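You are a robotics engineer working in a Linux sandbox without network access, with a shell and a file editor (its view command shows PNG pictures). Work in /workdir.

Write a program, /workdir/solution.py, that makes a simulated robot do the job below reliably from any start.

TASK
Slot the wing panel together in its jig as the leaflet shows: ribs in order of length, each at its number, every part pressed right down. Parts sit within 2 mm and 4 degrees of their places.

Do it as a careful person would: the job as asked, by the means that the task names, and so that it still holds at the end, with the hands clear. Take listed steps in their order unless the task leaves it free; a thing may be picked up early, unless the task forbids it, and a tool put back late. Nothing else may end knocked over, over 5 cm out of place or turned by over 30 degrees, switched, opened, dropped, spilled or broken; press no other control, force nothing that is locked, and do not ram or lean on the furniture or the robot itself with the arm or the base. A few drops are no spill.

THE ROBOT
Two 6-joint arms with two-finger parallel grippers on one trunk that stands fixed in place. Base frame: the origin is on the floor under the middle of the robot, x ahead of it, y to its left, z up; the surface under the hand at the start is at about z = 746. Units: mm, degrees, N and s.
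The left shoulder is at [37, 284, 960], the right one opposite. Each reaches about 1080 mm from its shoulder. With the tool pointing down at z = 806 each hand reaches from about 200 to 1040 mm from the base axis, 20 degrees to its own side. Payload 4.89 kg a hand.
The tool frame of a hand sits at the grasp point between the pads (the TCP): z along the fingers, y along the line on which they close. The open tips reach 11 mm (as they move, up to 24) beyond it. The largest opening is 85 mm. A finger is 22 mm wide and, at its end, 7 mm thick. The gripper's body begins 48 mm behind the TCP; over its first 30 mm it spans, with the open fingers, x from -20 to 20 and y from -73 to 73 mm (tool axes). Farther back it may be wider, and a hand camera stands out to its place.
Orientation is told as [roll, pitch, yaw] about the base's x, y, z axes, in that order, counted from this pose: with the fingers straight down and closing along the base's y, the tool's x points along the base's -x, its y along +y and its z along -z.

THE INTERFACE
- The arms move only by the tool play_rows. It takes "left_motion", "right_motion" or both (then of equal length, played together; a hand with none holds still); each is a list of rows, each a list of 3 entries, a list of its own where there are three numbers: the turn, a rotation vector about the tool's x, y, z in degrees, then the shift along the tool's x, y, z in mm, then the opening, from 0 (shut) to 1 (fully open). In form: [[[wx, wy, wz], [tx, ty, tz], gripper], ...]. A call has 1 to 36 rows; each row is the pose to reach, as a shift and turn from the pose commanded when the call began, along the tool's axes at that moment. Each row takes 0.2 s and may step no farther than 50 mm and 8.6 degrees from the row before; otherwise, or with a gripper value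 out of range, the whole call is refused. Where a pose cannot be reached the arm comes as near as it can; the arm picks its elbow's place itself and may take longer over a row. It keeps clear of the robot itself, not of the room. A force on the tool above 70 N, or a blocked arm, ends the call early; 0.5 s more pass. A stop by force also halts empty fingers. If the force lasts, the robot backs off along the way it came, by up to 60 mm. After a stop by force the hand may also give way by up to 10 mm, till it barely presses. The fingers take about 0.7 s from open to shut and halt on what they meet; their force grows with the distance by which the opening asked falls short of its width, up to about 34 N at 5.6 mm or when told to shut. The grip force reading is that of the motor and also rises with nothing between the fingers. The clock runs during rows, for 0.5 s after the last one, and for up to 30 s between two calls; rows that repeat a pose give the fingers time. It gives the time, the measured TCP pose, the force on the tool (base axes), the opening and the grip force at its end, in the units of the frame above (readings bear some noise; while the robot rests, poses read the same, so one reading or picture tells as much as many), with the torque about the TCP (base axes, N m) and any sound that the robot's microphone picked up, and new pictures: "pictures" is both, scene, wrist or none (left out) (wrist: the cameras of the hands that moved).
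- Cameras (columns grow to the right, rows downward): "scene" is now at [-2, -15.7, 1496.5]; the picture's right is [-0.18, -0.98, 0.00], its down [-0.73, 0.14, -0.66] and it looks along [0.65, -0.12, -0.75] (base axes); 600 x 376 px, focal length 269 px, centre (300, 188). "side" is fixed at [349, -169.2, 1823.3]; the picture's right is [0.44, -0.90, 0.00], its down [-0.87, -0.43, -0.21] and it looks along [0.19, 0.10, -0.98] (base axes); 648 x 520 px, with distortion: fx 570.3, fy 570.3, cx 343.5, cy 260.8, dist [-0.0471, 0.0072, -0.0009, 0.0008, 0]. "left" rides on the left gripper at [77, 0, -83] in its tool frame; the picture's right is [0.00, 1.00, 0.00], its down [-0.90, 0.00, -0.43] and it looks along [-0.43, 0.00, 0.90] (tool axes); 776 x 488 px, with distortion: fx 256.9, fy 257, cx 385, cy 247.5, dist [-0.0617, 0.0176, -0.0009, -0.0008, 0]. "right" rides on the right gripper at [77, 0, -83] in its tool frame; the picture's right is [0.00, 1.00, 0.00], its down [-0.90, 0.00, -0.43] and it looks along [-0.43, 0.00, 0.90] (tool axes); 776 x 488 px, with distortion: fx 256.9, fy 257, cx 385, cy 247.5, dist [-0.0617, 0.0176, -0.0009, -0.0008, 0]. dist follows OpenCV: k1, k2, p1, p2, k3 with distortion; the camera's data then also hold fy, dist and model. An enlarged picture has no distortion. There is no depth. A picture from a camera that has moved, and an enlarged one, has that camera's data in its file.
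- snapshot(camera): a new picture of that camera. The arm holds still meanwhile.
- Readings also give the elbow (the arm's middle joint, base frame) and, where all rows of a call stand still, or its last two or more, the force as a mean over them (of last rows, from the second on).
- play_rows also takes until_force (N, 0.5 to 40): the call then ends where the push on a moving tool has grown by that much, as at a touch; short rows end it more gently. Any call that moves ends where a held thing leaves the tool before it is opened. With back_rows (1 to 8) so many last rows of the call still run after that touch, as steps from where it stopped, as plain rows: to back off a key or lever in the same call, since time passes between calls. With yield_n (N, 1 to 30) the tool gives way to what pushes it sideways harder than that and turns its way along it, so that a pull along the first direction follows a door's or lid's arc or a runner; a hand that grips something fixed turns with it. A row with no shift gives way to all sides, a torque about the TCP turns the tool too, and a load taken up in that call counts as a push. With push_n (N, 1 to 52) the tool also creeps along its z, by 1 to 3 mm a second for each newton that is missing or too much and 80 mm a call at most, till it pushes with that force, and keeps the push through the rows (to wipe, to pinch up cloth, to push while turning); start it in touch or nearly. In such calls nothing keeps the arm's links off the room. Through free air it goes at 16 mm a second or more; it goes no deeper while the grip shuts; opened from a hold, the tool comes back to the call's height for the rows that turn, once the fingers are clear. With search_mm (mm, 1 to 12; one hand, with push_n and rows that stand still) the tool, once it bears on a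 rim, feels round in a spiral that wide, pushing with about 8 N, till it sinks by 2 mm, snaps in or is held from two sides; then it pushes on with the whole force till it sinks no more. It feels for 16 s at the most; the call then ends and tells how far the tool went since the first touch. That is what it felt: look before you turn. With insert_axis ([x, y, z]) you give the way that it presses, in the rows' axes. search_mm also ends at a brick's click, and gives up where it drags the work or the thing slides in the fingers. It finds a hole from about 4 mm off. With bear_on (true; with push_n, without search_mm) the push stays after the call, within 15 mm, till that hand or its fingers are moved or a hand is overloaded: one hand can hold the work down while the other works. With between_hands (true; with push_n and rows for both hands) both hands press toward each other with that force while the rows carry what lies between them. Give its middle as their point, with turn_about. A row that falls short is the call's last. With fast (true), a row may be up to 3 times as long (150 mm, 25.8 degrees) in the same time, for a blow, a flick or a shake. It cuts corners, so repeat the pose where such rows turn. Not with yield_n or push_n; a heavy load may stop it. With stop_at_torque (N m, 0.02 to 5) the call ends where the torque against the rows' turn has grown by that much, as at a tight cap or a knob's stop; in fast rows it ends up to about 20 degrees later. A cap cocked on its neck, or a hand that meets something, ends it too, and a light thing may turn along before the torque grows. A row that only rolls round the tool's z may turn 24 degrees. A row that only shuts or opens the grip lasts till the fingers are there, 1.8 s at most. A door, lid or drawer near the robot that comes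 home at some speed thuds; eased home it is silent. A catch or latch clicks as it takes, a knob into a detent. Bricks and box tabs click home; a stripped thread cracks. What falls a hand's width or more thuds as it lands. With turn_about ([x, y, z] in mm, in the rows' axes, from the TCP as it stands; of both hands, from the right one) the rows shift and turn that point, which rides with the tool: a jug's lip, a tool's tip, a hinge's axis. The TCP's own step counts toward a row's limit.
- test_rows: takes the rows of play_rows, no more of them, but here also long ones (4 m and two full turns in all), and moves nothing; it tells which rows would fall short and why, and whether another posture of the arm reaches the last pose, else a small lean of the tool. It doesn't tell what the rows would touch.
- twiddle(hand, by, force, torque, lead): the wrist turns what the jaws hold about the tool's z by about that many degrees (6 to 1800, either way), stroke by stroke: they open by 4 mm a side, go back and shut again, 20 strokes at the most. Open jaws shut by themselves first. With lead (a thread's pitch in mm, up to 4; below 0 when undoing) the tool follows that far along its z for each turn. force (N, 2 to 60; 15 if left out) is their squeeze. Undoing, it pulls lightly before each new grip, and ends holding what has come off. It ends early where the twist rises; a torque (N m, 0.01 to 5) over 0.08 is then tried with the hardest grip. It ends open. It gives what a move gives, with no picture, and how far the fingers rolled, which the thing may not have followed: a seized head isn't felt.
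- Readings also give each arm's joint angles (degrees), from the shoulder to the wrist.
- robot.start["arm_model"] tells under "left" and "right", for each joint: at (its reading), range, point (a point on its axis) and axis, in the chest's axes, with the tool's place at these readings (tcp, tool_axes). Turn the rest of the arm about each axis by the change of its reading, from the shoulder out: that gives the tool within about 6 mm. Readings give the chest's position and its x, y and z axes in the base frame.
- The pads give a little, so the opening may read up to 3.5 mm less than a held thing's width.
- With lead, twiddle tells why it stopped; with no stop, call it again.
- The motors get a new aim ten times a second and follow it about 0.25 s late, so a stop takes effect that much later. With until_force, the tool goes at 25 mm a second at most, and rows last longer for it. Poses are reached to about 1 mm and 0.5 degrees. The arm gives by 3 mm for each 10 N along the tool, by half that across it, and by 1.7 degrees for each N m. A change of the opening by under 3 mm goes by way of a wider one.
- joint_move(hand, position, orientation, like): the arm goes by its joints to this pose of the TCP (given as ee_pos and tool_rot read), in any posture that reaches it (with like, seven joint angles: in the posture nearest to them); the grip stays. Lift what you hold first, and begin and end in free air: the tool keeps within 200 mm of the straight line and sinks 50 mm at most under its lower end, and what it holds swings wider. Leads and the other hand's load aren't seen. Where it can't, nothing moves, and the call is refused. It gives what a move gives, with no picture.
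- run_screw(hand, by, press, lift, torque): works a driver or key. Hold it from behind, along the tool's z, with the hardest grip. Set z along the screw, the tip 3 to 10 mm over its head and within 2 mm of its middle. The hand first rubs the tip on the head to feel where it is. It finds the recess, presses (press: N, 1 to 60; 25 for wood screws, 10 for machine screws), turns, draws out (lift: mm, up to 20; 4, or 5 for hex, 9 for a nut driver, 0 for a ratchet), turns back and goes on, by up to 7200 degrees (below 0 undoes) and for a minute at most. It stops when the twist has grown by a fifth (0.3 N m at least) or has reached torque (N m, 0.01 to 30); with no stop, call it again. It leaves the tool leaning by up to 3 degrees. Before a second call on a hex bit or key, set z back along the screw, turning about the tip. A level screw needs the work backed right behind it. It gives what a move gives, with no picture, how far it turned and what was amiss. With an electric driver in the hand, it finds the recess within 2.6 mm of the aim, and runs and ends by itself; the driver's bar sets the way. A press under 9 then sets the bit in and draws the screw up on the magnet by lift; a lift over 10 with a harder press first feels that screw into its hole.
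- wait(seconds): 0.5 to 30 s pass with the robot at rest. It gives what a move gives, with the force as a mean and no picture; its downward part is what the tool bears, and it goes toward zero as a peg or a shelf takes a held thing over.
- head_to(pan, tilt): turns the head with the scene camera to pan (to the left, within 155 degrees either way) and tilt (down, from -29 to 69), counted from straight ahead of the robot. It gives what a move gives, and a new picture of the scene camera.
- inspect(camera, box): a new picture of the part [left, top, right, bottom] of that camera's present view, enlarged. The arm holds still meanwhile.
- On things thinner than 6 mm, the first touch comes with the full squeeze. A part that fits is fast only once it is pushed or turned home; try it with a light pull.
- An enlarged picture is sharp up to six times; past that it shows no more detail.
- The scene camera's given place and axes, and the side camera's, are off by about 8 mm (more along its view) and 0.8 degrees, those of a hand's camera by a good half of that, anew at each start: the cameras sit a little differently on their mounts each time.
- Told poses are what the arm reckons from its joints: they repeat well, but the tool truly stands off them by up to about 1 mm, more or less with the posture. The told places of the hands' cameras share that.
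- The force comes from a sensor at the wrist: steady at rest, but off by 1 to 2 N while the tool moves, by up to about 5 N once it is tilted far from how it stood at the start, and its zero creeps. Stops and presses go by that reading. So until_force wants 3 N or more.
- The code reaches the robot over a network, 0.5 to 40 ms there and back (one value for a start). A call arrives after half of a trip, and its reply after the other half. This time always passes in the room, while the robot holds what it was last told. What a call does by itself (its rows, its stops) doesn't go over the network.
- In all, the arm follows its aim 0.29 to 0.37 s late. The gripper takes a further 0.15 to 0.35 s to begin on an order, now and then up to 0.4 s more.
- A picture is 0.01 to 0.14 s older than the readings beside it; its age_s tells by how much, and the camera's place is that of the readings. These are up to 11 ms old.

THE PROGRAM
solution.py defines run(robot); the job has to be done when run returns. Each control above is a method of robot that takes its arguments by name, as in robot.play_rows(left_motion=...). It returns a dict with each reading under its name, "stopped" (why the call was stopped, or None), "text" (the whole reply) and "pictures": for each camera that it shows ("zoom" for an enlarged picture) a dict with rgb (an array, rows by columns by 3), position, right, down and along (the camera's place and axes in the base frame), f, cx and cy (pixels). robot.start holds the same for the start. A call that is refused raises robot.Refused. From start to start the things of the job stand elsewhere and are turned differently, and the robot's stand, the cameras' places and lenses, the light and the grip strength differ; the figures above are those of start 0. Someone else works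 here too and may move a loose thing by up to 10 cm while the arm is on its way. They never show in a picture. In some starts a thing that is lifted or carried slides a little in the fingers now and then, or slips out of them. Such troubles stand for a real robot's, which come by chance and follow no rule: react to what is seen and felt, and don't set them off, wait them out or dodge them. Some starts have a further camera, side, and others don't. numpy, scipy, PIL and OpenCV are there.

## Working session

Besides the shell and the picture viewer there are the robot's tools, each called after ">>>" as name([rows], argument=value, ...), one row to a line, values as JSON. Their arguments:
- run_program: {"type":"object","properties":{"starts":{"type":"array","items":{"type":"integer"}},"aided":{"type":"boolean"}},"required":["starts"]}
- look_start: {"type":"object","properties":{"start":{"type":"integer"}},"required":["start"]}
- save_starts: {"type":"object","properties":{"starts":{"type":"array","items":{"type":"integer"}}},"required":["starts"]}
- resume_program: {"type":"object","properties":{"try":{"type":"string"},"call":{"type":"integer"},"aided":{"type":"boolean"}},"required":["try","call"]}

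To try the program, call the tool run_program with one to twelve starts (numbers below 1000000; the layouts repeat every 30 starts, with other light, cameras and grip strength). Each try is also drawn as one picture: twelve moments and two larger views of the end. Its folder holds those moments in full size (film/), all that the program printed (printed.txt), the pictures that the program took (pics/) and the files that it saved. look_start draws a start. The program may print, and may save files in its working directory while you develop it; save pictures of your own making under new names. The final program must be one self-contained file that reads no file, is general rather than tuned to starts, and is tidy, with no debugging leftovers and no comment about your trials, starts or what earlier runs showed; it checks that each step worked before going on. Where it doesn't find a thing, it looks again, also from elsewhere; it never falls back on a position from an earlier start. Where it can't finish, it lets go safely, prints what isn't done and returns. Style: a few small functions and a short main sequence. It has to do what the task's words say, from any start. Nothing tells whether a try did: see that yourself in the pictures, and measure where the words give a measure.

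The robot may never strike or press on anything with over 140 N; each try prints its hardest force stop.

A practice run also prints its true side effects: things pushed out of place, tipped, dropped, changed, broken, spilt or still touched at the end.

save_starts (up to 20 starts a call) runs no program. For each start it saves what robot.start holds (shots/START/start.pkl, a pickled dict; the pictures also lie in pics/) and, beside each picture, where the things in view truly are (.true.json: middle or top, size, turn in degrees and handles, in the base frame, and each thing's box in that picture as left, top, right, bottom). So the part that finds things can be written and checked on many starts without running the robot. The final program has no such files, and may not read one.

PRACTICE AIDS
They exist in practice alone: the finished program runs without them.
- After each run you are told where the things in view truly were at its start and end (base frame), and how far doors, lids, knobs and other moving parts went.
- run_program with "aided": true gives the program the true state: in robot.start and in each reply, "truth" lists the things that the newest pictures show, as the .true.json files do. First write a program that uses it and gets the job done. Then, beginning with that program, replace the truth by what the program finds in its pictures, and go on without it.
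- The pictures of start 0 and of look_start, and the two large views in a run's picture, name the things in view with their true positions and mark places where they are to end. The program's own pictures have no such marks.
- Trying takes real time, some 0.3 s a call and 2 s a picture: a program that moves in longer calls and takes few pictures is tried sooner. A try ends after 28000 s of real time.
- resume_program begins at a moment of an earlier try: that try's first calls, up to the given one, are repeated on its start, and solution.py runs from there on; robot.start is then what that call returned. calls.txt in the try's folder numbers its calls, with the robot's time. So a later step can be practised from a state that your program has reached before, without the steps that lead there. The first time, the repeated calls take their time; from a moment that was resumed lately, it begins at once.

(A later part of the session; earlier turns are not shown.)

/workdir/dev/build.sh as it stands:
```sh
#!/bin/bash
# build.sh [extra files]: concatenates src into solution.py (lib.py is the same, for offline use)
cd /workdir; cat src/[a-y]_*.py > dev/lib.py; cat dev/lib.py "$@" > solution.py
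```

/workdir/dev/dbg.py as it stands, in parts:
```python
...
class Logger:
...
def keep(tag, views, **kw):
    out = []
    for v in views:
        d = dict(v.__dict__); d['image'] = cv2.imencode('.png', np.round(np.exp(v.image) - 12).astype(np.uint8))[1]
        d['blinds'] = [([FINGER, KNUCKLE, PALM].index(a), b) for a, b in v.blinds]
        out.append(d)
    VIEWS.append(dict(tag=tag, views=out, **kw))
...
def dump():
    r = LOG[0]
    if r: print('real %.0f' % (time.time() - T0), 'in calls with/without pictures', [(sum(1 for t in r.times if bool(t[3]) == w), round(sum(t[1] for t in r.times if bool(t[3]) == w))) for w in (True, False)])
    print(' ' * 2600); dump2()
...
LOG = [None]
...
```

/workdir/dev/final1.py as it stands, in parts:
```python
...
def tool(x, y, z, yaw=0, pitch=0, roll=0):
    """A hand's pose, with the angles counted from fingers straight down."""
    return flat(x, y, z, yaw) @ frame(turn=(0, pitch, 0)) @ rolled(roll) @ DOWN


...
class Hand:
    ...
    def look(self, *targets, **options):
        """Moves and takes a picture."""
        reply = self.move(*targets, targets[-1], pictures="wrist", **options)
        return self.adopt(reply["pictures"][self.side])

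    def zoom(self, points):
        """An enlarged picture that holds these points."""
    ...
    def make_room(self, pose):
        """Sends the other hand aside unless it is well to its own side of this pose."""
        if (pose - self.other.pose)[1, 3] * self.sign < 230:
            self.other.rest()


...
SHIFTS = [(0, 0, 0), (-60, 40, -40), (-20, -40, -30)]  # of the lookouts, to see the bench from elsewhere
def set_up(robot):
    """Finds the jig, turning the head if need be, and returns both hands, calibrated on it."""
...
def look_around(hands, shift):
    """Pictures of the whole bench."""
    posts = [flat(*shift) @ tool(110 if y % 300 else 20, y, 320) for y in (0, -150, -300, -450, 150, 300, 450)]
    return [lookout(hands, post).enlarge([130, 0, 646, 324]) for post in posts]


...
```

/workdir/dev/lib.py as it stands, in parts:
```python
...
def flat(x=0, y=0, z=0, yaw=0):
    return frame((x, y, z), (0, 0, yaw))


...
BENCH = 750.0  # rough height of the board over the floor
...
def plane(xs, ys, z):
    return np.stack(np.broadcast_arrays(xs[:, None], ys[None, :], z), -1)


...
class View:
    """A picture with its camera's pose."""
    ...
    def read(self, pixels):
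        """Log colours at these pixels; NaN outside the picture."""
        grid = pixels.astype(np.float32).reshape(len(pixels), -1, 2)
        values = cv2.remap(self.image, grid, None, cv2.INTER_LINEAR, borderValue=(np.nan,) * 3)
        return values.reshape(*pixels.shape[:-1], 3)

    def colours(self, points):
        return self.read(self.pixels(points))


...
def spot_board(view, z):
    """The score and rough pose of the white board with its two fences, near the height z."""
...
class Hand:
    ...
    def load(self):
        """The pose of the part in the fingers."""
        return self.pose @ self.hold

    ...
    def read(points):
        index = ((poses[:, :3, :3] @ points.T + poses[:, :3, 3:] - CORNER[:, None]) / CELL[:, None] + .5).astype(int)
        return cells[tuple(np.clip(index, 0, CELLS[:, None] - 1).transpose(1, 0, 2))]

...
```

View /workdir/pics/left.png

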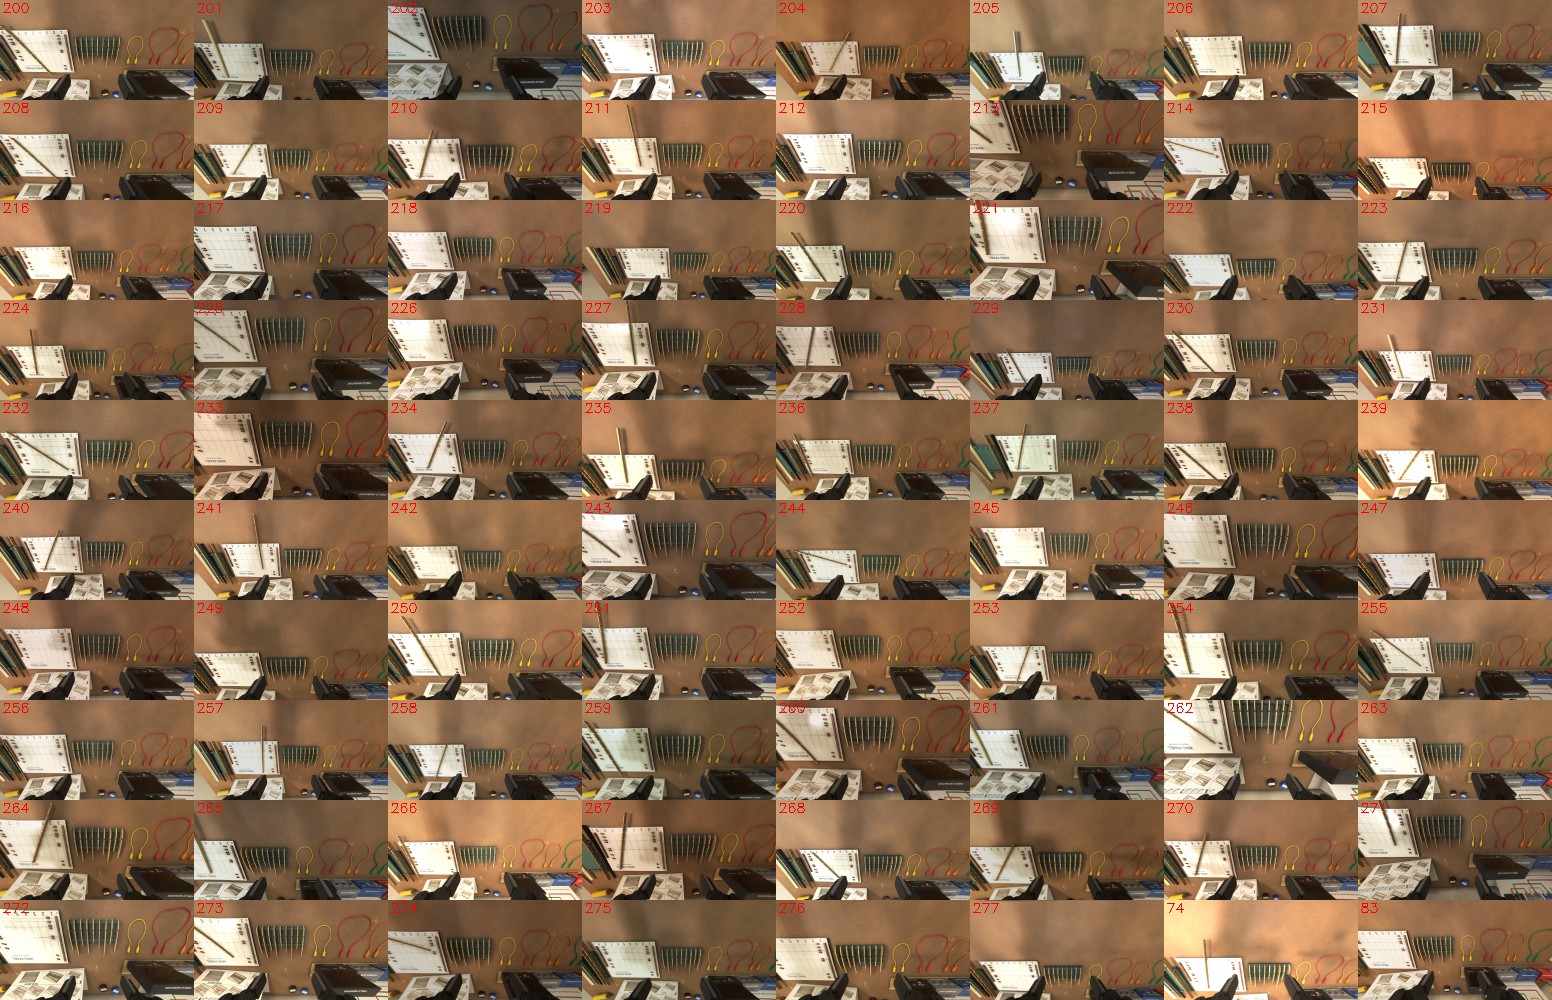

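View /workdir/pics/right.png

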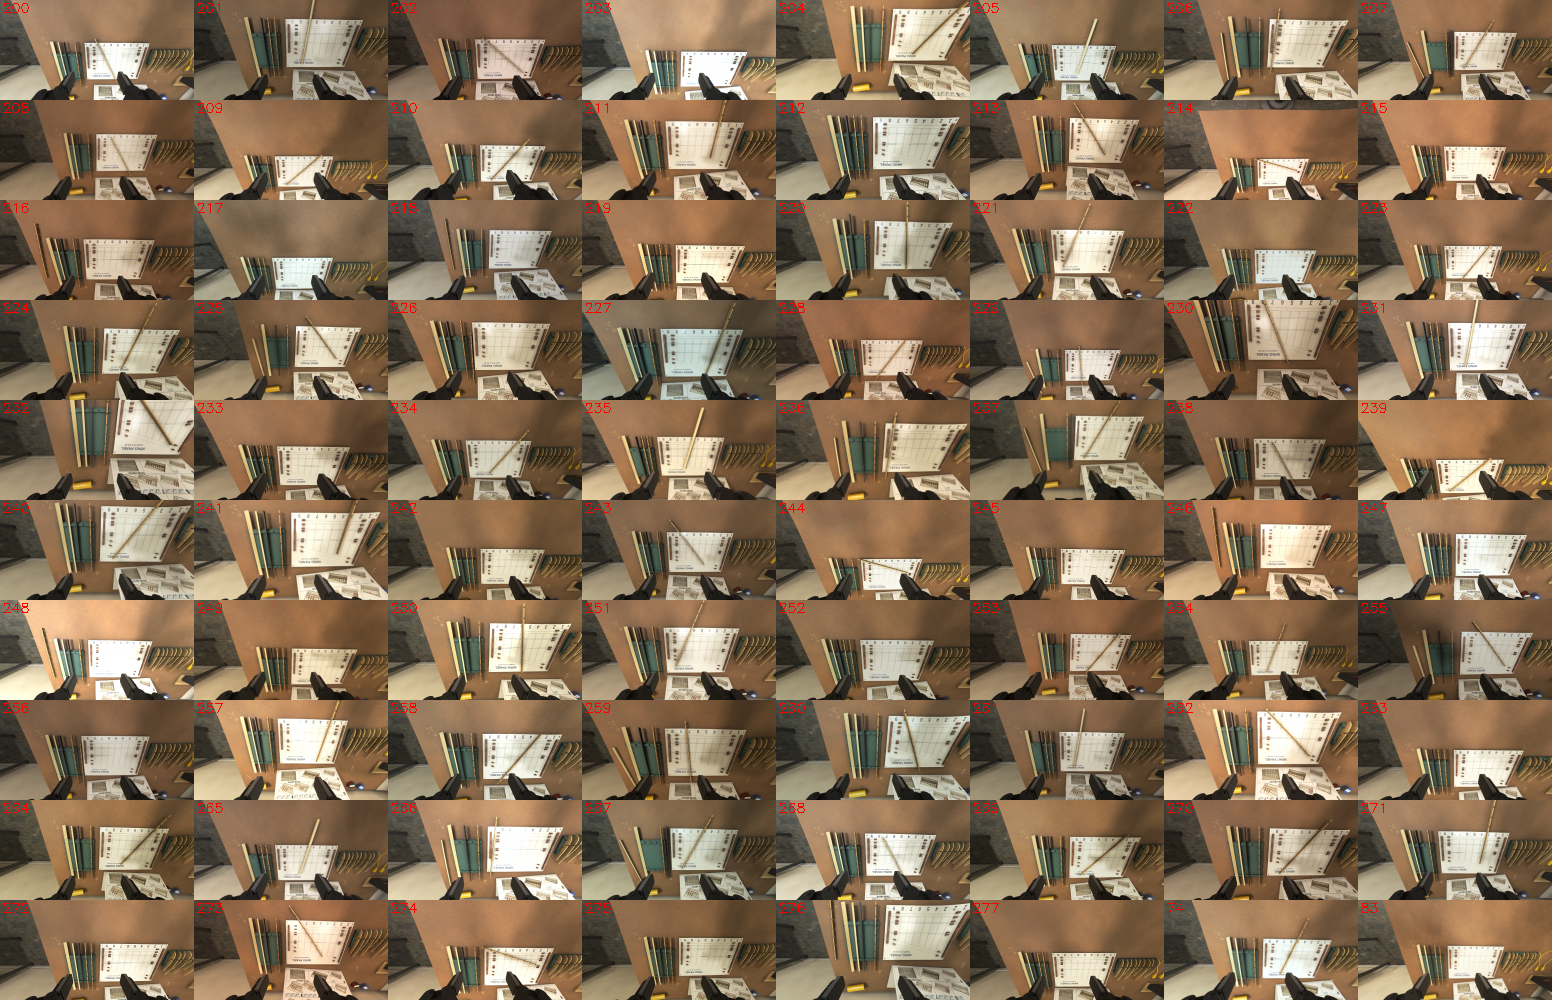

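```bash
cd /workdir/dev; cat > t22.py <<'EOF'
exec(open('/workdir/dev/lib.py').read()); import pickle
O={}
for o,ls in {(540,-180):[0],(590,-180):[13],(640,-180):[14],(590,-130):[21],(540,-80):[3,11,15,17,18,20,24],(590,-80):[9,28],(640,-80):[4,7,29],(540,-30):[1,8,10,22,27],(590,-30):[19,26],(640,-30):[12],(540,20):[6,16],(590,20):[2,5,23,25]}.items():
    for l in ls: O[l]=o
if __name__=='__main__':
    rows=[]
    for i in list(range(200,278))+[74,83]:
        s=pickle.load(open(f'../shots/{i}/start.pkl','rb')); J=flat(*O[i%30],752)
        sc,jig=spot_board(View(s['pictures']['scene']),BENCH)
        err=norm((jig-J)[:2,3]) if jig is not None else 999
        for side in ('left','right'):
            v=View(s['pictures'][side]); v.pose=inv(J)@v.told
            b=np.exp(v.colours(plane(np.arange(0,150,5),np.arange(-130,130,5),0)))-12
            t=np.exp(v.colours(plane(np.arange(-120,-50,5),np.arange(-150,150,5),-12)))-12
            g=cv2.cvtColor(s['pictures'][side]['rgb'],cv2.COLOR_RGB2GRAY).astype(np.float32); hp=g-cv2.GaussianBlur(g,(0,0),1.5)
            sharp=np.percentile(abs(cv2.Sobel(g,-1,1,0)),99.8)/np.percentile(abs(cv2.Sobel(cv2.GaussianBlur(g,(0,0),2),-1,1,0)),99.8)
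            rows.append((i,side[0],np.nanmedian(b,(0,1)),np.nanmedian(t,(0,1)),np.median(abs(hp[:100]))*1.48,sharp,sc,err))
    pickle.dump(rows,open('cams.pkl','wb'))
    def show(name,key,n=7):
        print(name); r=sorted([x for x in rows if np.isfinite(key(x))],key=key)
        for x in r[:n]+r[-n:]: print('   ',x[0],x[1],x[2].round(),x[3].round(),'noise %.1f sharp %.2f spot %.2f %.0f'%x[4:])
    show('board',lambda x:x[2].sum()+x[3].sum()*(x[2].min()>250),9); show('cast',lambda x:x[2][0]/x[2][2],4); show('cast g',lambda x:x[2][1]**2/x[2][2]/x[2][0],3); show('noise',lambda x:x[4],2); show('sharp',lambda x:x[5],4); show('spot',lambda x:x[6],3); show('err',lambda x:x[7],1)
    d=np.array([np.log(x[2]+12)-np.log(x[3]+12) for x in rows if x[2].max()<245]); d=d[np.isfinite(d).all(1)]
    print('board-table',d.mean(0),d.std(0),'r-g',(d[:,0]-d[:,1]).mean(),(d[:,0]-d[:,1]).std(),'g-b',(d[:,1]-d[:,2]).mean(),(d[:,1]-d[:,2]).std())
EOF
python t22.py 2>&1 | grep -v Warn
```

```text
  return fnb._ureduce(a, func=_nanmedian, keepdims=keepdims,
board
    259 r [173. 160. 129.] [118.  84.  54.] noise 1.5 sharp 2.39 spot 0.90 6
    238 r [176. 160. 131.] [113.  80.  52.] noise 1.3 sharp 2.26 spot 0.90 14
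    270 r [186. 170. 143.] [128.  91.  61.] noise 2.2 sharp 2.57 spot 0.94 13
    220 r [179. 173. 148.] [120.  91.  62.] noise 1.0 sharp 1.83 spot 0.91 6
    269 r [189. 180. 149.] [132.  96.  62.] noise 1.3 sharp 2.15 spot 0.89 12
    260 l [196. 178. 149.] [111.  79.  56.] noise 2.5 sharp 2.59 spot 0.90 5
    260 r [185. 185. 163.] [112.  86.  60.] noise 1.9 sharp 2.32 spot 0.90 5
    202 l [178. 182. 174.] [94. 77. 61.] noise 2.2 sharp 2.05 spot 0.93 3
    264 r [196. 186. 153.] [149. 108.  69.] noise 2.2 sharp 2.72 spot 0.85 3
    245 l [255. 254. 237.] [181. 133.  95.] noise 0.9 sharp 1.98 spot 0.97 16
    263 l [254. 253. 239.] [162. 119.  81.] noise 2.2 sharp 2.41 spot 0.86 21
    257 r [255. 255. 242.] [187. 135.  90.] noise 1.1 sharp 2.16 spot 0.90 16
    203 l [255. 255. 255.] [148. 108.  78.] noise 0.8 sharp 2.56 spot 0.97 21
    203 r [255. 255. 255.] [160. 127.  95.] noise 1.2 sharp 2.26 spot 0.97 21
    266 r [255. 255. 252.] [199. 151. 108.] noise 1.1 sharp 2.34 spot 1.04 7
    74 l [255. 255. 254.] [213. 156. 111.] noise 1.2 sharp 2.22 spot 0.85 9
    239 l [255. 255. 252.] [225. 163. 110.] noise 1.1 sharp 2.09 spot 0.85 9
    248 r [255. 255. 255.] [230. 175. 126.] noise 1.0 sharp 2.39 spot 0.99 7
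cast
    227 r [186. 201. 194.] [114.  96.  73.] noise 0.8 sharp 2.04 spot 1.00 18
    217 r [233. 245. 238.] [136. 111.  83.] noise 1.7 sharp 2.21 spot 0.94 17
    205 l [240. 245. 242.] [185. 155. 117.] noise 0.7 sharp 1.99 spot 0.83 9
    222 r [221. 228. 222.] [156. 118.  82.] noise 1.7 sharp 2.31 spot 0.82 17
    204 l [207. 184. 154.] [148.  98.  59.] noise 1.2 sharp 2.68 spot 1.00 5
    267 l [218. 192. 162.] [155. 108.  74.] noise 0.9 sharp 2.38 spot 1.11 23
    236 r [212. 194. 157.] [118.  85.  54.] noise 1.1 sharp 1.92 spot 0.97 17
    213 l [195. 174. 141.] [nan nan nan] noise 2.9 sharp 2.53 spot 0.95 10
cast g
    202 r [210. 189. 173.] [132.  93.  68.] noise 0.9 sharp 2.87 spot 0.93 3
    74 l [255. 255. 254.] [213. 156. 111.] noise 1.2 sharp 2.22 spot 0.85 9
    248 r [255. 255. 255.] [230. 175. 126.] noise 1.0 sharp 2.39 spot 0.99 7
    269 r [189. 180. 149.] [132.  96.  62.] noise 1.3 sharp 2.15 spot 0.89 12
    264 r [196. 186. 153.] [149. 108.  69.] noise 2.2 sharp 2.72 spot 0.85 3
    259 l [190. 190. 165.] [153. 123.  90.] noise 2.1 sharp 2.09 spot 0.90 6
noise
    208 l [232. 225. 204.] [171. 128.  91.] noise 0.7 sharp 2.20 spot 0.89 17
    205 l [240. 245. 242.] [185. 155. 117.] noise 0.7 sharp 1.99 spot 0.83 9
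    271 l [233. 223. 201.] [133. 101.  76.] noise 2.8 sharp 2.59 spot 1.01 15
    213 l [195. 174. 141.] [nan nan nan] noise 2.9 sharp 2.53 spot 0.95 10
sharp
    237 r [211. 203. 172.] [128.  95.  63.] noise 1.3 sharp 1.82 spot 0.96 9
    220 r [179. 173. 148.] [120.  91.  62.] noise 1.0 sharp 1.83 spot 0.91 6
    237 l [221. 223. 196.] [143. 114.  82.] noise 0.8 sharp 1.84 spot 0.96 9
    254 l [254. 252. 226.] [171. 130.  95.] noise 1.9 sharp 1.84 spot 0.97 17
    205 r [227. 231. 221.] [145. 114.  81.] noise 1.5 sharp 2.92 spot 0.83 9
    240 l [230. 215. 192.] [177. 131.  97.] noise 1.0 sharp 2.95 spot 0.92 10
    230 l [245. 231. 205.] [171. 125.  91.] noise 1.0 sharp 2.98 spot 0.89 2
    241 l [241. 231. 210.] [184. 136.  97.] noise 1.1 sharp 3.06 spot 0.93 10
spot
    215 l [255. 255. 233.] [228. 157. 105.] noise 1.0 sharp 2.79 spot 0.72 27
    215 r [254. 249. 225.] [186. 128.  86.] noise 2.2 sharp 2.19 spot 0.72 27
    222 l [226. 229. 223.] [163. 123.  86.] noise 1.1 sharp 1.97 spot 0.82 17
    219 r [254. 249. 216.] [149. 105.  69.] noise 1.3 sharp 2.58 spot 1.09 12
    267 l [218. 192. 162.] [155. 108.  74.] noise 0.9 sharp 2.38 spot 1.11 23
    267 r [193. 196. 177.] [118.  93.  65.] noise 1.4 sharp 2.31 spot 1.11 23
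err
    230 l [245. 231. 205.] [171. 125.  91.] noise 1.0 sharp 2.98 spot 0.89 2
    218 r [197. 196. 188.] [136. 104.  76.] noise 1.7 sharp 2.36 spot 0.91 36
board-table [0.39065135 0.62439257 0.8338227 ] [0.09152054 0.09556268 0.10143662] r-g -0.23374122 0.021376263 g-b -0.20943043 0.035061277
```

```bash
cd /workdir
cat > dev/x3.py <<'EOF'

def run(robot):
    robot = LOG[0] = Logger(robot)
    hands = set_up(robot)
    for hand in reversed(hands):
        hand.make_room(flat())
        for k, pose in enumerate([None] + [(0, -20, 0), (100, 0, 18), (0, 15, 0), (-100, 0, -18)]):
            view = hand.look(tool(90, 50 * hand.sign, 190) if pose is None else tool(45, 50 * hand.sign, 110, *pose), roughly=True)
            if pose is None:
                hand.focal, hand.centre, hand.size = view.focal, view.centre, np.array(view.image.shape[1::-1])
                view.pose = view.told
                score, hand.jig = spot_board(view, hand.jig[2, 3]); print(score, hand.jig[:3, 3])
            zooms = [hand.zoom(plane(np.array(xs), np.array(ys) + 20 * hand.sign, 0).reshape(-1, 3)) for xs, ys in (((10, 130), (-70, 70)), ((20, 75), (-35, 35)))]
            keep('cal ' + hand.side, [view] + zooms, jig=hand.jig)
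    keep('survey', look_around(hands, SHIFTS[0]), truth=robot.seen)
    dump()
EOF
dev/build.sh dev/dbg.py dev/x3.py
```

```text
(no output)
```

>>> run_program(starts=[74,248,239,203,266,215,83,259,220,227,237,202], aided=true)

```text
start 74: the program ran to its end; ended at 71 s after 47 calls; force stops 0; side effects: none; picture: runs/041_start74/film.png
truly, at the start (base frame, mm): wing rib middle [709.0, 263.0, 766.0], turned -90.0 degrees; wing rib middle [691.0, 236.0, 764.0], turned -90.0 degrees; wing rib middle [722.0, 209.0, 767.0], turned -90.0 degrees; wing rib middle [700.0, 182.0, 765.0], turned -90.0 degrees; wing rib middle [686.0, 155.0, 763.0], turned -90.0 degrees; wing rib middle [713.0, 128.0, 766.0], turned -90.0 degrees; wing rib middle [695.0, 101.0, 764.0], turned -90.0 degrees; wing rib middle [717.0, 74.0, 767.0], turned -90.0 degrees; wing rib middle [704.0, 47.0, 765.0], turned -90.0 degrees; main spar middle [760.0, -412.0, 761.0], turned 0.0 degrees; rear spar middle [663.0, -207.0, 758.0], turned 164.0 degrees; top spar middle [760.0, -474.0, 762.0], turned 0.0 degrees; leading edge strip middle [760.0, -507.0, 758.0], turned 0.0 degrees; trailing edge strip middle [760.0, -546.0, 756.0], turned 0.0 degrees; yellow video lead middle [686.0, 369.0, 743.0]; yellow video plug middle [779.0, 345.0, 746.0], turned -90.0 degrees
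truly, at the end (base frame, mm): wing rib middle [709.0, 263.0, 766.0], turned -90.0 degrees; wing rib middle [691.0, 236.0, 764.0], turned -90.0 degrees; wing rib middle [722.0, 209.0, 767.0], turned -90.0 degrees; wing rib middle [700.0, 182.0, 765.0], turned -90.0 degrees; wing rib middle [686.0, 155.0, 763.0], turned -90.0 degrees; wing rib middle [713.0, 128.0, 766.0], turned -90.0 degrees; wing rib middle [695.0, 101.0, 764.0], turned -90.0 degrees; wing rib middle [717.0, 74.0, 767.0], turned -90.0 degrees; wing rib middle [704.0, 47.0, 765.0], turned -90.0 degrees; main spar middle [760.0, -412.0, 761.0], turned 0.0 degrees; rear spar middle [663.0, -207.0, 758.0], turned 164.0 degrees; top spar middle [760.0, -474.0, 762.0], turned 0.0 degrees; leading edge strip middle [760.0, -507.0, 758.0], turned 0.0 degrees; trailing edge strip middle [760.0, -546.0, 756.0], turned 0.0 degrees; yellow video plug middle [779.0, 345.0, 746.0], turned -90.0 degrees; yellow video plug middle [779.0, 395.0, 746.0], turned -90.0 degrees

start 248: the program ran to its end; ended at 64 s after 46 calls; force stops 0; side effects: none; picture: runs/041_start248/film.png
truly, at the start (base frame, mm): wing rib middle [609.0, 413.0, 766.0], turned -90.0 degrees; wing rib middle [591.0, 386.0, 764.0], turned -90.0 degrees; wing rib middle [622.0, 359.0, 767.0], turned -90.0 degrees; wing rib middle [600.0, 332.0, 765.0], turned -90.0 degrees; wing rib middle [586.0, 305.0, 763.0], turned -90.0 degrees; wing rib middle [613.0, 278.0, 766.0], turned -90.0 degrees; wing rib middle [595.0, 251.0, 764.0], turned -90.0 degrees; wing rib middle [618.0, 224.0, 767.0], turned -90.0 degrees; wing rib middle [604.0, 197.0, 765.0], turned -90.0 degrees; main spar middle [660.0, -262.0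, 761.0], turned 0.0 degrees; rear spar middle [601.0, -470.0, 746.0], turned 177.0 degrees; top spar middle [660.0, -324.0, 762.0], turned 0.0 degrees; leading edge strip middle [660.0, -357.0, 758.0], turned 0.0 degrees; trailing edge strip middle [660.0, -396.0, 756.0], turned 0.0 degrees; yellow video plug middle [679.0, 495.0, 746.0], turned -90.0 degrees; yellow video lead middle [586.0, 519.0, 743.0]
truly, at the end (base frame, mm): wing rib middle [609.0, 413.0, 766.0], turned -90.0 degrees; wing rib middle [591.0, 386.0, 764.0], turned -90.0 degrees; wing rib middle [622.0, 359.0, 767.0], turned -90.0 degrees; wing rib middle [600.0, 332.0, 765.0], turned -90.0 degrees; wing rib middle [586.0, 305.0, 763.0], turned -90.0 degrees; wing rib middle [613.0, 278.0, 766.0], turned -90.0 degrees; wing rib middle [595.0, 251.0, 764.0], turned -90.0 degrees; wing rib middle [618.0, 224.0, 767.0], turned -90.0 degrees; wing rib middle [604.0, 197.0, 765.0], turned -90.0 degrees; main spar middle [660.0, -262.0, 761.0], turned 0.0 degrees; rear spar middle [601.0, -470.0, 746.0], turned 177.0 degrees; top spar middle [660.0, -324.0, 762.0], turned 0.0 degrees; leading edge strip middle [660.0, -357.0, 758.0], turned 0.0 degrees; trailing edge strip middle [660.0, -396.0, 756.0], turned 0.0 degrees; yellow video plug middle [679.0, 495.0, 746.0], turned -90.0 degrees; yellow video lead middle [586.0, 519.0, 743.0]

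start 239: the program ran to its end; ended at 65 s after 46 calls; force stops 0; side effects: none; picture: runs/041_start239/film.png
truly, at the start (base frame, mm): wing rib middle [709.0, 363.0, 766.0], turned -90.0 degrees; wing rib middle [691.0, 336.0, 764.0], turned -90.0 degrees; wing rib middle [722.0, 309.0, 767.0], turned -90.0 degrees; wing rib middle [700.0, 282.0, 765.0], turned -90.0 degrees; wing rib middle [686.0, 255.0, 763.0], turned -90.0 degrees; wing rib middle [713.0, 228.0, 766.0], turned -90.0 degrees; wing rib middle [695.0, 201.0, 764.0], turned -90.0 degrees; wing rib middle [718.0, 174.0, 767.0], turned -90.0 degrees; wing rib middle [704.0, 147.0, 765.0], turned -90.0 degrees; main spar middle [760.0, -312.0, 761.0], turned 0.0 degrees; rear spar middle [708.0, -88.0, 758.0], turned 137.0 degrees; top spar middle [760.0, -374.0, 762.0], turned 0.0 degrees; leading edge strip middle [760.0, -407.0, 758.0], turned 0.0 degrees; trailing edge strip middle [760.0, -446.0, 756.0], turned 0.0 degrees; yellow video lead middle [686.0, 469.0, 743.0]; yellow video plug middle [779.0, 445.0, 746.0], turned -90.0 degrees
truly, at the end (base frame, mm): wing rib middle [709.0, 363.0, 766.0], turned -90.0 degrees; wing rib middle [691.0, 336.0, 764.0], turned -90.0 degrees; wing rib middle [722.0, 309.0, 767.0], turned -90.0 degrees; wing rib middle [700.0, 282.0, 765.0], turned -90.0 degrees; wing rib middle [686.0, 255.0, 763.0], turned -90.0 degrees; wing rib middle [713.0, 228.0, 766.0], turned -90.0 degrees; wing rib middle [695.0, 201.0, 764.0], turned -90.0 degrees; wing rib middle [718.0, 174.0, 767.0], turned -90.0 degrees; wing rib middle [704.0, 147.0, 765.0], turned -90.0 degrees; main spar middle [760.0, -312.0, 761.0], turned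 0.0 degrees; rear spar middle [708.0, -88.0, 758.0], turned 137.0 degrees; top spar middle [760.0, -374.0, 762.0], turned 0.0 degrees; leading edge strip middle [760.0, -407.0, 758.0], turned 0.0 degrees; trailing edge strip middle [760.0, -446.0, 756.0], turned 0.0 degrees; yellow video plug middle [779.0, 445.0, 746.0], turned -90.0 degrees; yellow video plug middle [779.0, 495.0, 746.0], turned -90.0 degrees

start 203: the program ran to its end; ended at 64 s after 46 calls; force stops 0; side effects: none; picture: runs/041_start203/film.png
truly, at the start (base frame, mm): wing rib middle [659.0, 463.0, 766.0], turned -90.0 degrees; wing rib middle [641.0, 436.0, 764.0], turned -90.0 degrees; wing rib middle [672.0, 409.0, 767.0], turned -90.0 degrees; wing rib middle [650.0, 382.0, 765.0], turned -90.0 degrees; wing rib middle [636.0, 355.0, 763.0], turned -90.0 degrees; wing rib middle [683.0, 328.0, 766.0], turned -91.0 degrees; wing rib middle [645.0, 301.0, 764.0], turned -90.0 degrees; wing rib middle [668.0, 274.0, 767.0], turned -90.0 degrees; wing rib middle [654.0, 247.0, 765.0], turned -90.0 degrees; main spar middle [710.0, -212.0, 761.0], turned 0.0 degrees; rear spar middle [710.0, -243.0, 758.0], turned 0.0 degrees; top spar middle [710.0, -274.0, 762.0], turned 0.0 degrees; leading edge strip middle [710.0, -307.0, 758.0], turned 0.0 degrees; trailing edge strip middle [710.0, -346.0, 756.0], turned 0.0 degrees; yellow video plug middle [729.0, 545.0, 746.0], turned -90.0 degrees; yellow video lead middle [636.0, 569.0, 743.0]
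truly, at the end (base frame, mm): wing rib middle [659.0, 463.0, 766.0], turned -90.0 degrees; wing rib middle [641.0, 436.0, 764.0], turned -90.0 degrees; wing rib middle [672.0, 409.0, 767.0], turned -90.0 degrees; wing rib middle [650.0, 382.0, 765.0], turned -90.0 degrees; wing rib middle [636.0, 355.0, 763.0], turned -90.0 degrees; wing rib middle [683.0, 328.0, 766.0], turned -91.0 degrees; wing rib middle [645.0, 301.0, 764.0], turned -90.0 degrees; wing rib middle [668.0, 274.0, 767.0], turned -90.0 degrees; wing rib middle [654.0, 247.0, 765.0], turned -90.0 degrees; main spar middle [710.0, -212.0, 761.0], turned 0.0 degrees; rear spar middle [710.0, -243.0, 758.0], turned 0.0 degrees; top spar middle [710.0, -274.0, 762.0], turned 0.0 degrees; leading edge strip middle [710.0, -307.0, 758.0], turned 0.0 degrees; trailing edge strip middle [710.0, -346.0, 756.0], turned 0.0 degrees; yellow video plug middle [729.0, 545.0, 746.0], turned -90.0 degrees; yellow video plug middle [729.0, 595.0, 746.0], turned -90.0 degrees

start 266: the program ran to its end; ended at 64 s after 46 calls; force stops 0; side effects: none; picture: runs/041_start266/film.png
truly, at the start (base frame, mm): wing rib middle [659.0, 413.0, 766.0], turned -90.0 degrees; wing rib middle [641.0, 386.0, 764.0], turned -90.0 degrees; wing rib middle [672.0, 359.0, 767.0], turned -90.0 degrees; wing rib middle [650.0, 332.0, 765.0], turned -90.0 degrees; wing rib middle [636.0, 305.0, 763.0], turned -90.0 degrees; wing rib middle [663.0, 278.0, 766.0], turned -90.0 degrees; wing rib middle [645.0, 251.0, 764.0], turned -90.0 degrees; wing rib middle [668.0, 224.0, 767.0], turned -90.0 degrees; wing rib middle [654.0, 197.0, 765.0], turned -90.0 degrees; main spar middle [710.0, -262.0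, 761.0], turned 0.0 degrees; rear spar middle [677.0, -186.0, 758.0], turned -3.0 degrees; top spar middle [710.0, -324.0, 762.0], turned 0.0 degrees; leading edge strip middle [772.0, -471.0, 746.0], turned -5.0 degrees; trailing edge strip middle [710.0, -396.0, 756.0], turned 0.0 degrees; yellow video lead middle [636.0, 519.0, 743.0]; yellow video plug middle [729.0, 495.0, 746.0], turned -90.0 degrees
truly, at the end (base frame, mm): wing rib middle [659.0, 413.0, 766.0], turned -90.0 degrees; wing rib middle [641.0, 386.0, 764.0], turned -90.0 degrees; wing rib middle [672.0, 359.0, 767.0], turned -90.0 degrees; wing rib middle [650.0, 332.0, 765.0], turned -90.0 degrees; wing rib middle [636.0, 305.0, 763.0], turned -90.0 degrees; wing rib middle [663.0, 278.0, 766.0], turned -90.0 degrees; wing rib middle [645.0, 251.0, 764.0], turned -90.0 degrees; wing rib middle [668.0, 224.0, 767.0], turned -90.0 degrees; wing rib middle [654.0, 197.0, 765.0], turned -90.0 degrees; main spar middle [710.0, -262.0, 761.0], turned 0.0 degrees; rear spar middle [677.0, -186.0, 758.0], turned -3.0 degrees; top spar middle [710.0, -324.0, 762.0], turned 0.0 degrees; leading edge strip middle [772.0, -471.0, 746.0], turned -5.0 degrees; trailing edge strip middle [710.0, -396.0, 756.0], turned 0.0 degrees; yellow video plug middle [729.0, 495.0, 746.0], turned -90.0 degrees; yellow video lead middle [636.0, 519.0, 743.0]

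start 215: the program ran to its end; ended at 63 s after 46 calls; force stops 0; side effects: none; picture: runs/041_start215/film.png
truly, at the start (base frame, mm): wing rib middle [659.0, 463.0, 766.0], turned -90.0 degrees; wing rib middle [641.0, 436.0, 764.0], turned -90.0 degrees; wing rib middle [672.0, 409.0, 767.0], turned -90.0 degrees; wing rib middle [650.0, 382.0, 765.0], turned -90.0 degrees; wing rib middle [636.0, 355.0, 763.0], turned -90.0 degrees; wing rib middle [663.0, 328.0, 766.0], turned -90.0 degrees; wing rib middle [645.0, 301.0, 764.0], turned -90.0 degrees; wing rib middle [668.0, 274.0, 767.0], turned -90.0 degrees; wing rib middle [654.0, 247.0, 765.0], turned -90.0 degrees; main spar middle [710.0, -212.0, 761.0], turned 0.0 degrees; rear spar middle [710.0, -243.0, 758.0], turned 0.0 degrees; top spar middle [710.0, -274.0, 762.0], turned 0.0 degrees; leading edge strip middle [710.0, -307.0, 758.0], turned 0.0 degrees; trailing edge strip middle [710.0, -346.0, 756.0], turned 0.0 degrees; yellow video lead middle [636.0, 569.0, 743.0]; yellow video plug middle [729.0, 545.0, 746.0], turned -90.0 degrees
truly, at the end (base frame, mm): wing rib middle [659.0, 463.0, 766.0], turned -90.0 degrees; wing rib middle [641.0, 436.0, 764.0], turned -90.0 degrees; wing rib middle [672.0, 409.0, 767.0], turned -90.0 degrees; wing rib middle [650.0, 382.0, 765.0], turned -90.0 degrees; wing rib middle [636.0, 355.0, 763.0], turned -90.0 degrees; wing rib middle [663.0, 328.0, 766.0], turned -90.0 degrees; wing rib middle [645.0, 301.0, 764.0], turned -90.0 degrees; wing rib middle [668.0, 274.0, 767.0], turned -90.0 degrees; wing rib middle [654.0, 247.0, 765.0], turned -90.0 degrees; main spar middle [710.0, -212.0, 761.0], turned 0.0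 degrees; rear spar middle [710.0, -243.0, 758.0], turned 0.0 degrees; top spar middle [710.0, -274.0, 762.0], turned 0.0 degrees; leading edge strip middle [710.0, -307.0, 758.0], turned 0.0 degrees; trailing edge strip middle [710.0, -346.0, 756.0], turned 0.0 degrees; yellow video plug middle [729.0, 545.0, 746.0], turned -90.0 degrees; yellow video plug middle [729.0, 595.0, 746.0], turned -90.0 degrees

start 83: the program ran to its end; ended at 64 s after 46 calls; force stops 0; side effects: none; picture: runs/041_start83/film.png
truly, at the start (base frame, mm): wing rib middle [659.0, 463.0, 766.0], turned -90.0 degrees; wing rib middle [641.0, 436.0, 764.0], turned -90.0 degrees; wing rib middle [672.0, 409.0, 767.0], turned -90.0 degrees; wing rib middle [650.0, 382.0, 765.0], turned -90.0 degrees; wing rib middle [636.0, 355.0, 763.0], turned -90.0 degrees; wing rib middle [683.0, 328.0, 766.0], turned -91.0 degrees; wing rib middle [645.0, 301.0, 764.0], turned -90.0 degrees; wing rib middle [668.0, 274.0, 767.0], turned -90.0 degrees; wing rib middle [654.0, 247.0, 765.0], turned -90.0 degrees; main spar middle [710.0, -212.0, 761.0], turned 0.0 degrees; rear spar middle [710.0, -243.0, 758.0], turned 0.0 degrees; top spar middle [710.0, -274.0, 762.0], turned 0.0 degrees; leading edge strip middle [710.0, -307.0, 758.0], turned 0.0 degrees; trailing edge strip middle [710.0, -346.0, 756.0], turned 0.0 degrees; yellow video lead middle [636.0, 569.0, 743.0]; yellow video plug middle [729.0, 545.0, 746.0], turned -90.0 degrees
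truly, at the end (base frame, mm): wing rib middle [659.0, 463.0, 766.0], turned -90.0 degrees; wing rib middle [641.0, 436.0, 764.0], turned -90.0 degrees; wing rib middle [672.0, 409.0, 767.0], turned -90.0 degrees; wing rib middle [650.0, 382.0, 765.0], turned -90.0 degrees; wing rib middle [636.0, 355.0, 763.0], turned -90.0 degrees; wing rib middle [683.0, 328.0, 766.0], turned -91.0 degrees; wing rib middle [645.0, 301.0, 764.0], turned -90.0 degrees; wing rib middle [668.0, 274.0, 767.0], turned -90.0 degrees; wing rib middle [654.0, 247.0, 765.0], turned -90.0 degrees; main spar middle [710.0, -212.0, 761.0], turned 0.0 degrees; rear spar middle [710.0, -243.0, 758.0], turned 0.0 degrees; top spar middle [710.0, -274.0, 762.0], turned 0.0 degrees; leading edge strip middle [710.0, -307.0, 758.0], turned 0.0 degrees; trailing edge strip middle [710.0, -346.0, 756.0], turned 0.0 degrees; yellow video plug middle [729.0, 545.0, 746.0], turned -90.0 degrees; yellow video lead middle [636.0, 569.0, 743.0]

start 259: the program ran to its end; ended at 62 s after 46 calls; force stops 0; side effects: none; picture: runs/041_start259/film.png
truly, at the start (base frame, mm): wing rib middle [659.0, 413.0, 766.0], turned -90.0 degrees; wing rib middle [641.0, 386.0, 764.0], turned -90.0 degrees; wing rib middle [672.0, 359.0, 767.0], turned -90.0 degrees; wing rib middle [650.0, 332.0, 765.0], turned -90.0 degrees; wing rib middle [636.0, 305.0, 763.0], turned -90.0 degrees; wing rib middle [663.0, 278.0, 766.0], turned -90.0 degrees; wing rib middle [645.0, 251.0, 764.0], turned -90.0 degrees; wing rib middle [668.0, 224.0, 767.0], turned -90.0 degrees; wing rib middle [654.0, 197.0, 765.0], turned -90.0 degrees; main spar middle [710.0, -262.0, 761.0], turned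 0.0 degrees; rear spar middle [685.0, -103.0, 758.0], turned -171.0 degrees; top spar middle [710.0, -324.0, 762.0], turned 0.0 degrees; leading edge strip middle [796.0, -465.0, 746.0], turned -172.0 degrees; trailing edge strip middle [710.0, -396.0, 756.0], turned 0.0 degrees; yellow video plug middle [729.0, 495.0, 746.0], turned -90.0 degrees; yellow video lead middle [636.0, 519.0, 743.0]
truly, at the end (base frame, mm): wing rib middle [659.0, 413.0, 766.0], turned -90.0 degrees; wing rib middle [641.0, 386.0, 764.0], turned -90.0 degrees; wing rib middle [672.0, 359.0, 767.0], turned -90.0 degrees; wing rib middle [650.0, 332.0, 765.0], turned -90.0 degrees; wing rib middle [636.0, 305.0, 763.0], turned -90.0 degrees; wing rib middle [663.0, 278.0, 766.0], turned -90.0 degrees; wing rib middle [645.0, 251.0, 764.0], turned -90.0 degrees; wing rib middle [668.0, 224.0, 767.0], turned -90.0 degrees; wing rib middle [654.0, 197.0, 765.0], turned -90.0 degrees; main spar middle [710.0, -262.0, 761.0], turned 0.0 degrees; rear spar middle [685.0, -103.0, 758.0], turned -171.0 degrees; top spar middle [710.0, -324.0, 762.0], turned 0.0 degrees; leading edge strip middle [796.0, -465.0, 746.0], turned -172.0 degrees; trailing edge strip middle [710.0, -396.0, 756.0], turned 0.0 degrees; yellow video plug middle [729.0, 495.0, 746.0], turned -90.0 degrees; yellow video plug middle [729.0, 545.0, 746.0], turned -90.0 degrees

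start 220: the program ran to its end; ended at 63 s after 46 calls; force stops 0; side effects: none; picture: runs/041_start220/film.png
truly, at the start (base frame, mm): wing rib middle [609.0, 413.0, 766.0], turned -90.0 degrees; wing rib middle [591.0, 386.0, 764.0], turned -90.0 degrees; wing rib middle [622.0, 359.0, 767.0], turned -90.0 degrees; wing rib middle [600.0, 332.0, 765.0], turned -90.0 degrees; wing rib middle [586.0, 305.0, 763.0], turned -90.0 degrees; wing rib middle [613.0, 278.0, 766.0], turned -90.0 degrees; wing rib middle [595.0, 251.0, 764.0], turned -90.0 degrees; wing rib middle [618.0, 224.0, 767.0], turned -90.0 degrees; wing rib middle [604.0, 197.0, 765.0], turned -90.0 degrees; main spar middle [660.0, -262.0, 761.0], turned 0.0 degrees; rear spar middle [593.0, -50.0, 758.0], turned 12.0 degrees; top spar middle [640.0, -324.0, 762.0], turned 0.0 degrees; leading edge strip middle [660.0, -357.0, 758.0], turned 0.0 degrees; trailing edge strip middle [660.0, -396.0, 756.0], turned 0.0 degrees; yellow video lead middle [586.0, 519.0, 743.0]; yellow video plug middle [679.0, 495.0, 746.0], turned -90.0 degrees
truly, at the end (base frame, mm): wing rib middle [609.0, 413.0, 766.0], turned -90.0 degrees; wing rib middle [591.0, 386.0, 764.0], turned -90.0 degrees; wing rib middle [622.0, 359.0, 767.0], turned -90.0 degrees; wing rib middle [600.0, 332.0, 765.0], turned -90.0 degrees; wing rib middle [586.0, 305.0, 763.0], turned -90.0 degrees; wing rib middle [613.0, 278.0, 766.0], turned -90.0 degrees; wing rib middle [595.0, 251.0, 764.0], turned -90.0 degrees; wing rib middle [618.0, 224.0, 767.0], turned -90.0 degrees; wing rib middle [604.0, 197.0, 765.0], turned -90.0 degrees; main spar middle [660.0, -262.0, 761.0], turned 0.0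 degrees; rear spar middle [593.0, -50.0, 758.0], turned 12.0 degrees; top spar middle [640.0, -324.0, 762.0], turned 0.0 degrees; leading edge strip middle [660.0, -357.0, 758.0], turned 0.0 degrees; trailing edge strip middle [660.0, -396.0, 756.0], turned 0.0 degrees; yellow video plug middle [679.0, 495.0, 746.0], turned -90.0 degrees; yellow video lead middle [586.0, 519.0, 743.0]

start 227: the program ran to its end; ended at 62 s after 46 calls; force stops 0; side effects: none; picture: runs/041_start227/film.png
truly, at the start (base frame, mm): wing rib middle [609.0, 363.0, 766.0], turned -90.0 degrees; wing rib middle [591.0, 336.0, 764.0], turned -90.0 degrees; wing rib middle [622.0, 309.0, 767.0], turned -90.0 degrees; wing rib middle [600.0, 282.0, 765.0], turned -90.0 degrees; wing rib middle [586.0, 255.0, 763.0], turned -90.0 degrees; wing rib middle [613.0, 228.0, 766.0], turned -90.0 degrees; wing rib middle [595.0, 201.0, 764.0], turned -90.0 degrees; wing rib middle [618.0, 174.0, 767.0], turned -90.0 degrees; wing rib middle [604.0, 147.0, 765.0], turned -90.0 degrees; main spar middle [660.0, -312.0, 761.0], turned 0.0 degrees; rear spar middle [576.0, -2.0, 758.0], turned -9.0 degrees; top spar middle [660.0, -374.0, 762.0], turned 0.0 degrees; leading edge strip middle [660.0, -407.0, 758.0], turned 0.0 degrees; trailing edge strip middle [660.0, -446.0, 756.0], turned 0.0 degrees; yellow video plug middle [679.0, 445.0, 746.0], turned -90.0 degrees; leaflet middle [898.0, -78.0, 873.0], turned -86.0 degrees
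truly, at the end (base frame, mm): wing rib middle [609.0, 363.0, 766.0], turned -90.0 degrees; wing rib middle [591.0, 336.0, 764.0], turned -90.0 degrees; wing rib middle [622.0, 309.0, 767.0], turned -90.0 degrees; wing rib middle [600.0, 282.0, 765.0], turned -90.0 degrees; wing rib middle [586.0, 255.0, 763.0], turned -90.0 degrees; wing rib middle [613.0, 228.0, 766.0], turned -90.0 degrees; wing rib middle [595.0, 201.0, 764.0], turned -90.0 degrees; wing rib middle [618.0, 174.0, 767.0], turned -90.0 degrees; wing rib middle [604.0, 147.0, 765.0], turned -90.0 degrees; main spar middle [660.0, -312.0, 761.0], turned 0.0 degrees; rear spar middle [576.0, -2.0, 758.0], turned -9.0 degrees; top spar middle [660.0, -374.0, 762.0], turned 0.0 degrees; leading edge strip middle [660.0, -407.0, 758.0], turned 0.0 degrees; trailing edge strip middle [660.0, -446.0, 756.0], turned 0.0 degrees; yellow video plug middle [679.0, 445.0, 746.0], turned -90.0 degrees; yellow video lead middle [586.0, 469.0, 743.0]

start 237: the program ran to its end; ended at 63 s after 46 calls; force stops 0; side effects: none; picture: runs/041_start237/film.png
truly, at the start (base frame, mm): wing rib middle [609.0, 413.0, 766.0], turned -90.0 degrees; wing rib middle [591.0, 386.0, 764.0], turned -90.0 degrees; wing rib middle [622.0, 359.0, 767.0], turned -90.0 degrees; wing rib middle [600.0, 332.0, 765.0], turned -90.0 degrees; wing rib middle [586.0, 305.0, 763.0], turned -90.0 degrees; wing rib middle [613.0, 278.0, 766.0], turned -90.0 degrees; wing rib middle [595.0, 251.0, 764.0], turned -90.0 degrees; wing rib middle [618.0, 224.0, 767.0], turned -90.0 degrees; wing rib middle [604.0, 197.0, 765.0], turned -90.0 degrees; main spar middle [660.0, -262.0, 761.0], turned 0.0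 degrees; rear spar middle [589.0, -78.0, 758.0], turned 155.0 degrees; top spar middle [655.0, -235.0, 750.0], turned 0.0 degrees; leading edge strip middle [718.0, -481.0, 746.0], turned 10.0 degrees; trailing edge strip middle [660.0, -396.0, 756.0], turned 0.0 degrees; leaflet middle [884.0, 51.0, 873.0], turned -87.0 degrees; trim film roll middle [965.0, -390.0, 762.0], turned -78.0 degrees
truly, at the end (base frame, mm): wing rib middle [609.0, 413.0, 766.0], turned -90.0 degrees; wing rib middle [591.0, 386.0, 764.0], turned -90.0 degrees; wing rib middle [622.0, 359.0, 767.0], turned -90.0 degrees; wing rib middle [600.0, 332.0, 765.0], turned -90.0 degrees; wing rib middle [586.0, 305.0, 763.0], turned -90.0 degrees; wing rib middle [613.0, 278.0, 766.0], turned -90.0 degrees; wing rib middle [595.0, 251.0, 764.0], turned -90.0 degrees; wing rib middle [618.0, 224.0, 767.0], turned -90.0 degrees; wing rib middle [604.0, 197.0, 765.0], turned -90.0 degrees; main spar middle [660.0, -262.0, 761.0], turned 0.0 degrees; rear spar middle [589.0, -78.0, 758.0], turned 155.0 degrees; top spar middle [655.0, -235.0, 750.0], turned 0.0 degrees; leading edge strip middle [718.0, -481.0, 746.0], turned 10.0 degrees; trailing edge strip middle [660.0, -396.0, 756.0], turned 0.0 degrees; yellow video plug middle [679.0, 495.0, 746.0], turned -90.0 degrees; yellow video plug middle [679.0, 545.0, 746.0], turned -90.0 degrees

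start 202: the program ran to its end; ended at 62 s after 46 calls; force stops 0; side effects: none; picture: runs/041_start202/film.png
truly, at the start (base frame, mm): wing rib middle [609.0, 413.0, 766.0], turned -90.0 degrees; wing rib middle [591.0, 386.0, 764.0], turned -90.0 degrees; wing rib middle [622.0, 359.0, 767.0], turned -90.0 degrees; wing rib middle [600.0, 332.0, 765.0], turned -90.0 degrees; wing rib middle [586.0, 305.0, 763.0], turned -90.0 degrees; wing rib middle [613.0, 278.0, 766.0], turned -90.0 degrees; wing rib middle [595.0, 251.0, 764.0], turned -90.0 degrees; wing rib middle [618.0, 224.0, 767.0], turned -90.0 degrees; wing rib middle [604.0, 197.0, 765.0], turned -90.0 degrees; main spar middle [660.0, -262.0, 761.0], turned 0.0 degrees; rear spar middle [598.0, -50.0, 758.0], turned 51.0 degrees; top spar middle [670.0, -324.0, 762.0], turned 0.0 degrees; leading edge strip middle [660.0, -357.0, 758.0], turned 0.0 degrees; trailing edge strip middle [660.0, -396.0, 756.0], turned 0.0 degrees; yellow video plug middle [679.0, 495.0, 746.0], turned -90.0 degrees; yellow video plug middle [679.0, 545.0, 746.0], turned -90.0 degrees
truly, at the end (base frame, mm): wing rib middle [609.0, 413.0, 766.0], turned -90.0 degrees; wing rib middle [591.0, 386.0, 764.0], turned -90.0 degrees; wing rib middle [622.0, 359.0, 767.0], turned -90.0 degrees; wing rib middle [600.0, 332.0, 765.0], turned -90.0 degrees; wing rib middle [586.0, 305.0, 763.0], turned -90.0 degrees; wing rib middle [613.0, 278.0, 766.0], turned -90.0 degrees; wing rib middle [595.0, 251.0, 764.0], turned -90.0 degrees; wing rib middle [618.0, 224.0, 767.0], turned -90.0 degrees; wing rib middle [604.0, 197.0, 765.0], turned -90.0 degrees; main spar middle [660.0, -262.0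, 761.0], turned 0.0 degrees; rear spar middle [598.0, -50.0, 758.0], turned 51.0 degrees; top spar middle [670.0, -324.0, 762.0], turned 0.0 degrees; leading edge strip middle [660.0, -357.0, 758.0], turned 0.0 degrees; trailing edge strip middle [660.0, -396.0, 756.0], turned 0.0 degrees; yellow video plug middle [679.0, 495.0, 746.0], turned -90.0 degrees; yellow video plug middle [679.0, 545.0, 746.0], turned -90.0 degrees
```

```bash
cd /workdir/dev; cat > t23.py <<'EOF'
exec(open('/workdir/dev/lib.py').read()); exec(open('/workdir/dev/dbg.py').read())
def img(v,w=388): return cv2.resize(np.clip(np.exp(v.image)-12,0,255).astype(np.uint8)[...,::-1],(w,int(w*488/776)),interpolation=cv2.INTER_AREA)
if __name__=='__main__':
    rows=[]
    for s,side in ((74,'left'),(248,'right'),(239,'left')):
        L=[e for e in load(f'../runs/041_start{s}') if e['tag']=='cal '+side]
        rows.append(np.hstack([img(L[0]['views'][0]),img(L[0]['views'][1]),img(L[0]['views'][2]),img(L[2]['views'][1]),img(L[2]['views'][2])]))
    for s in (74,248):
        V=load(f'../runs/041_start{s}')[-1]['views']; rows.append(np.hstack([img(V[i]) for i in (3,2,0,4,5)]))
    cv2.imwrite('../pics/s.png',np.vstack(rows))
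EOF
python t23.py
```

```text
(no output)
```

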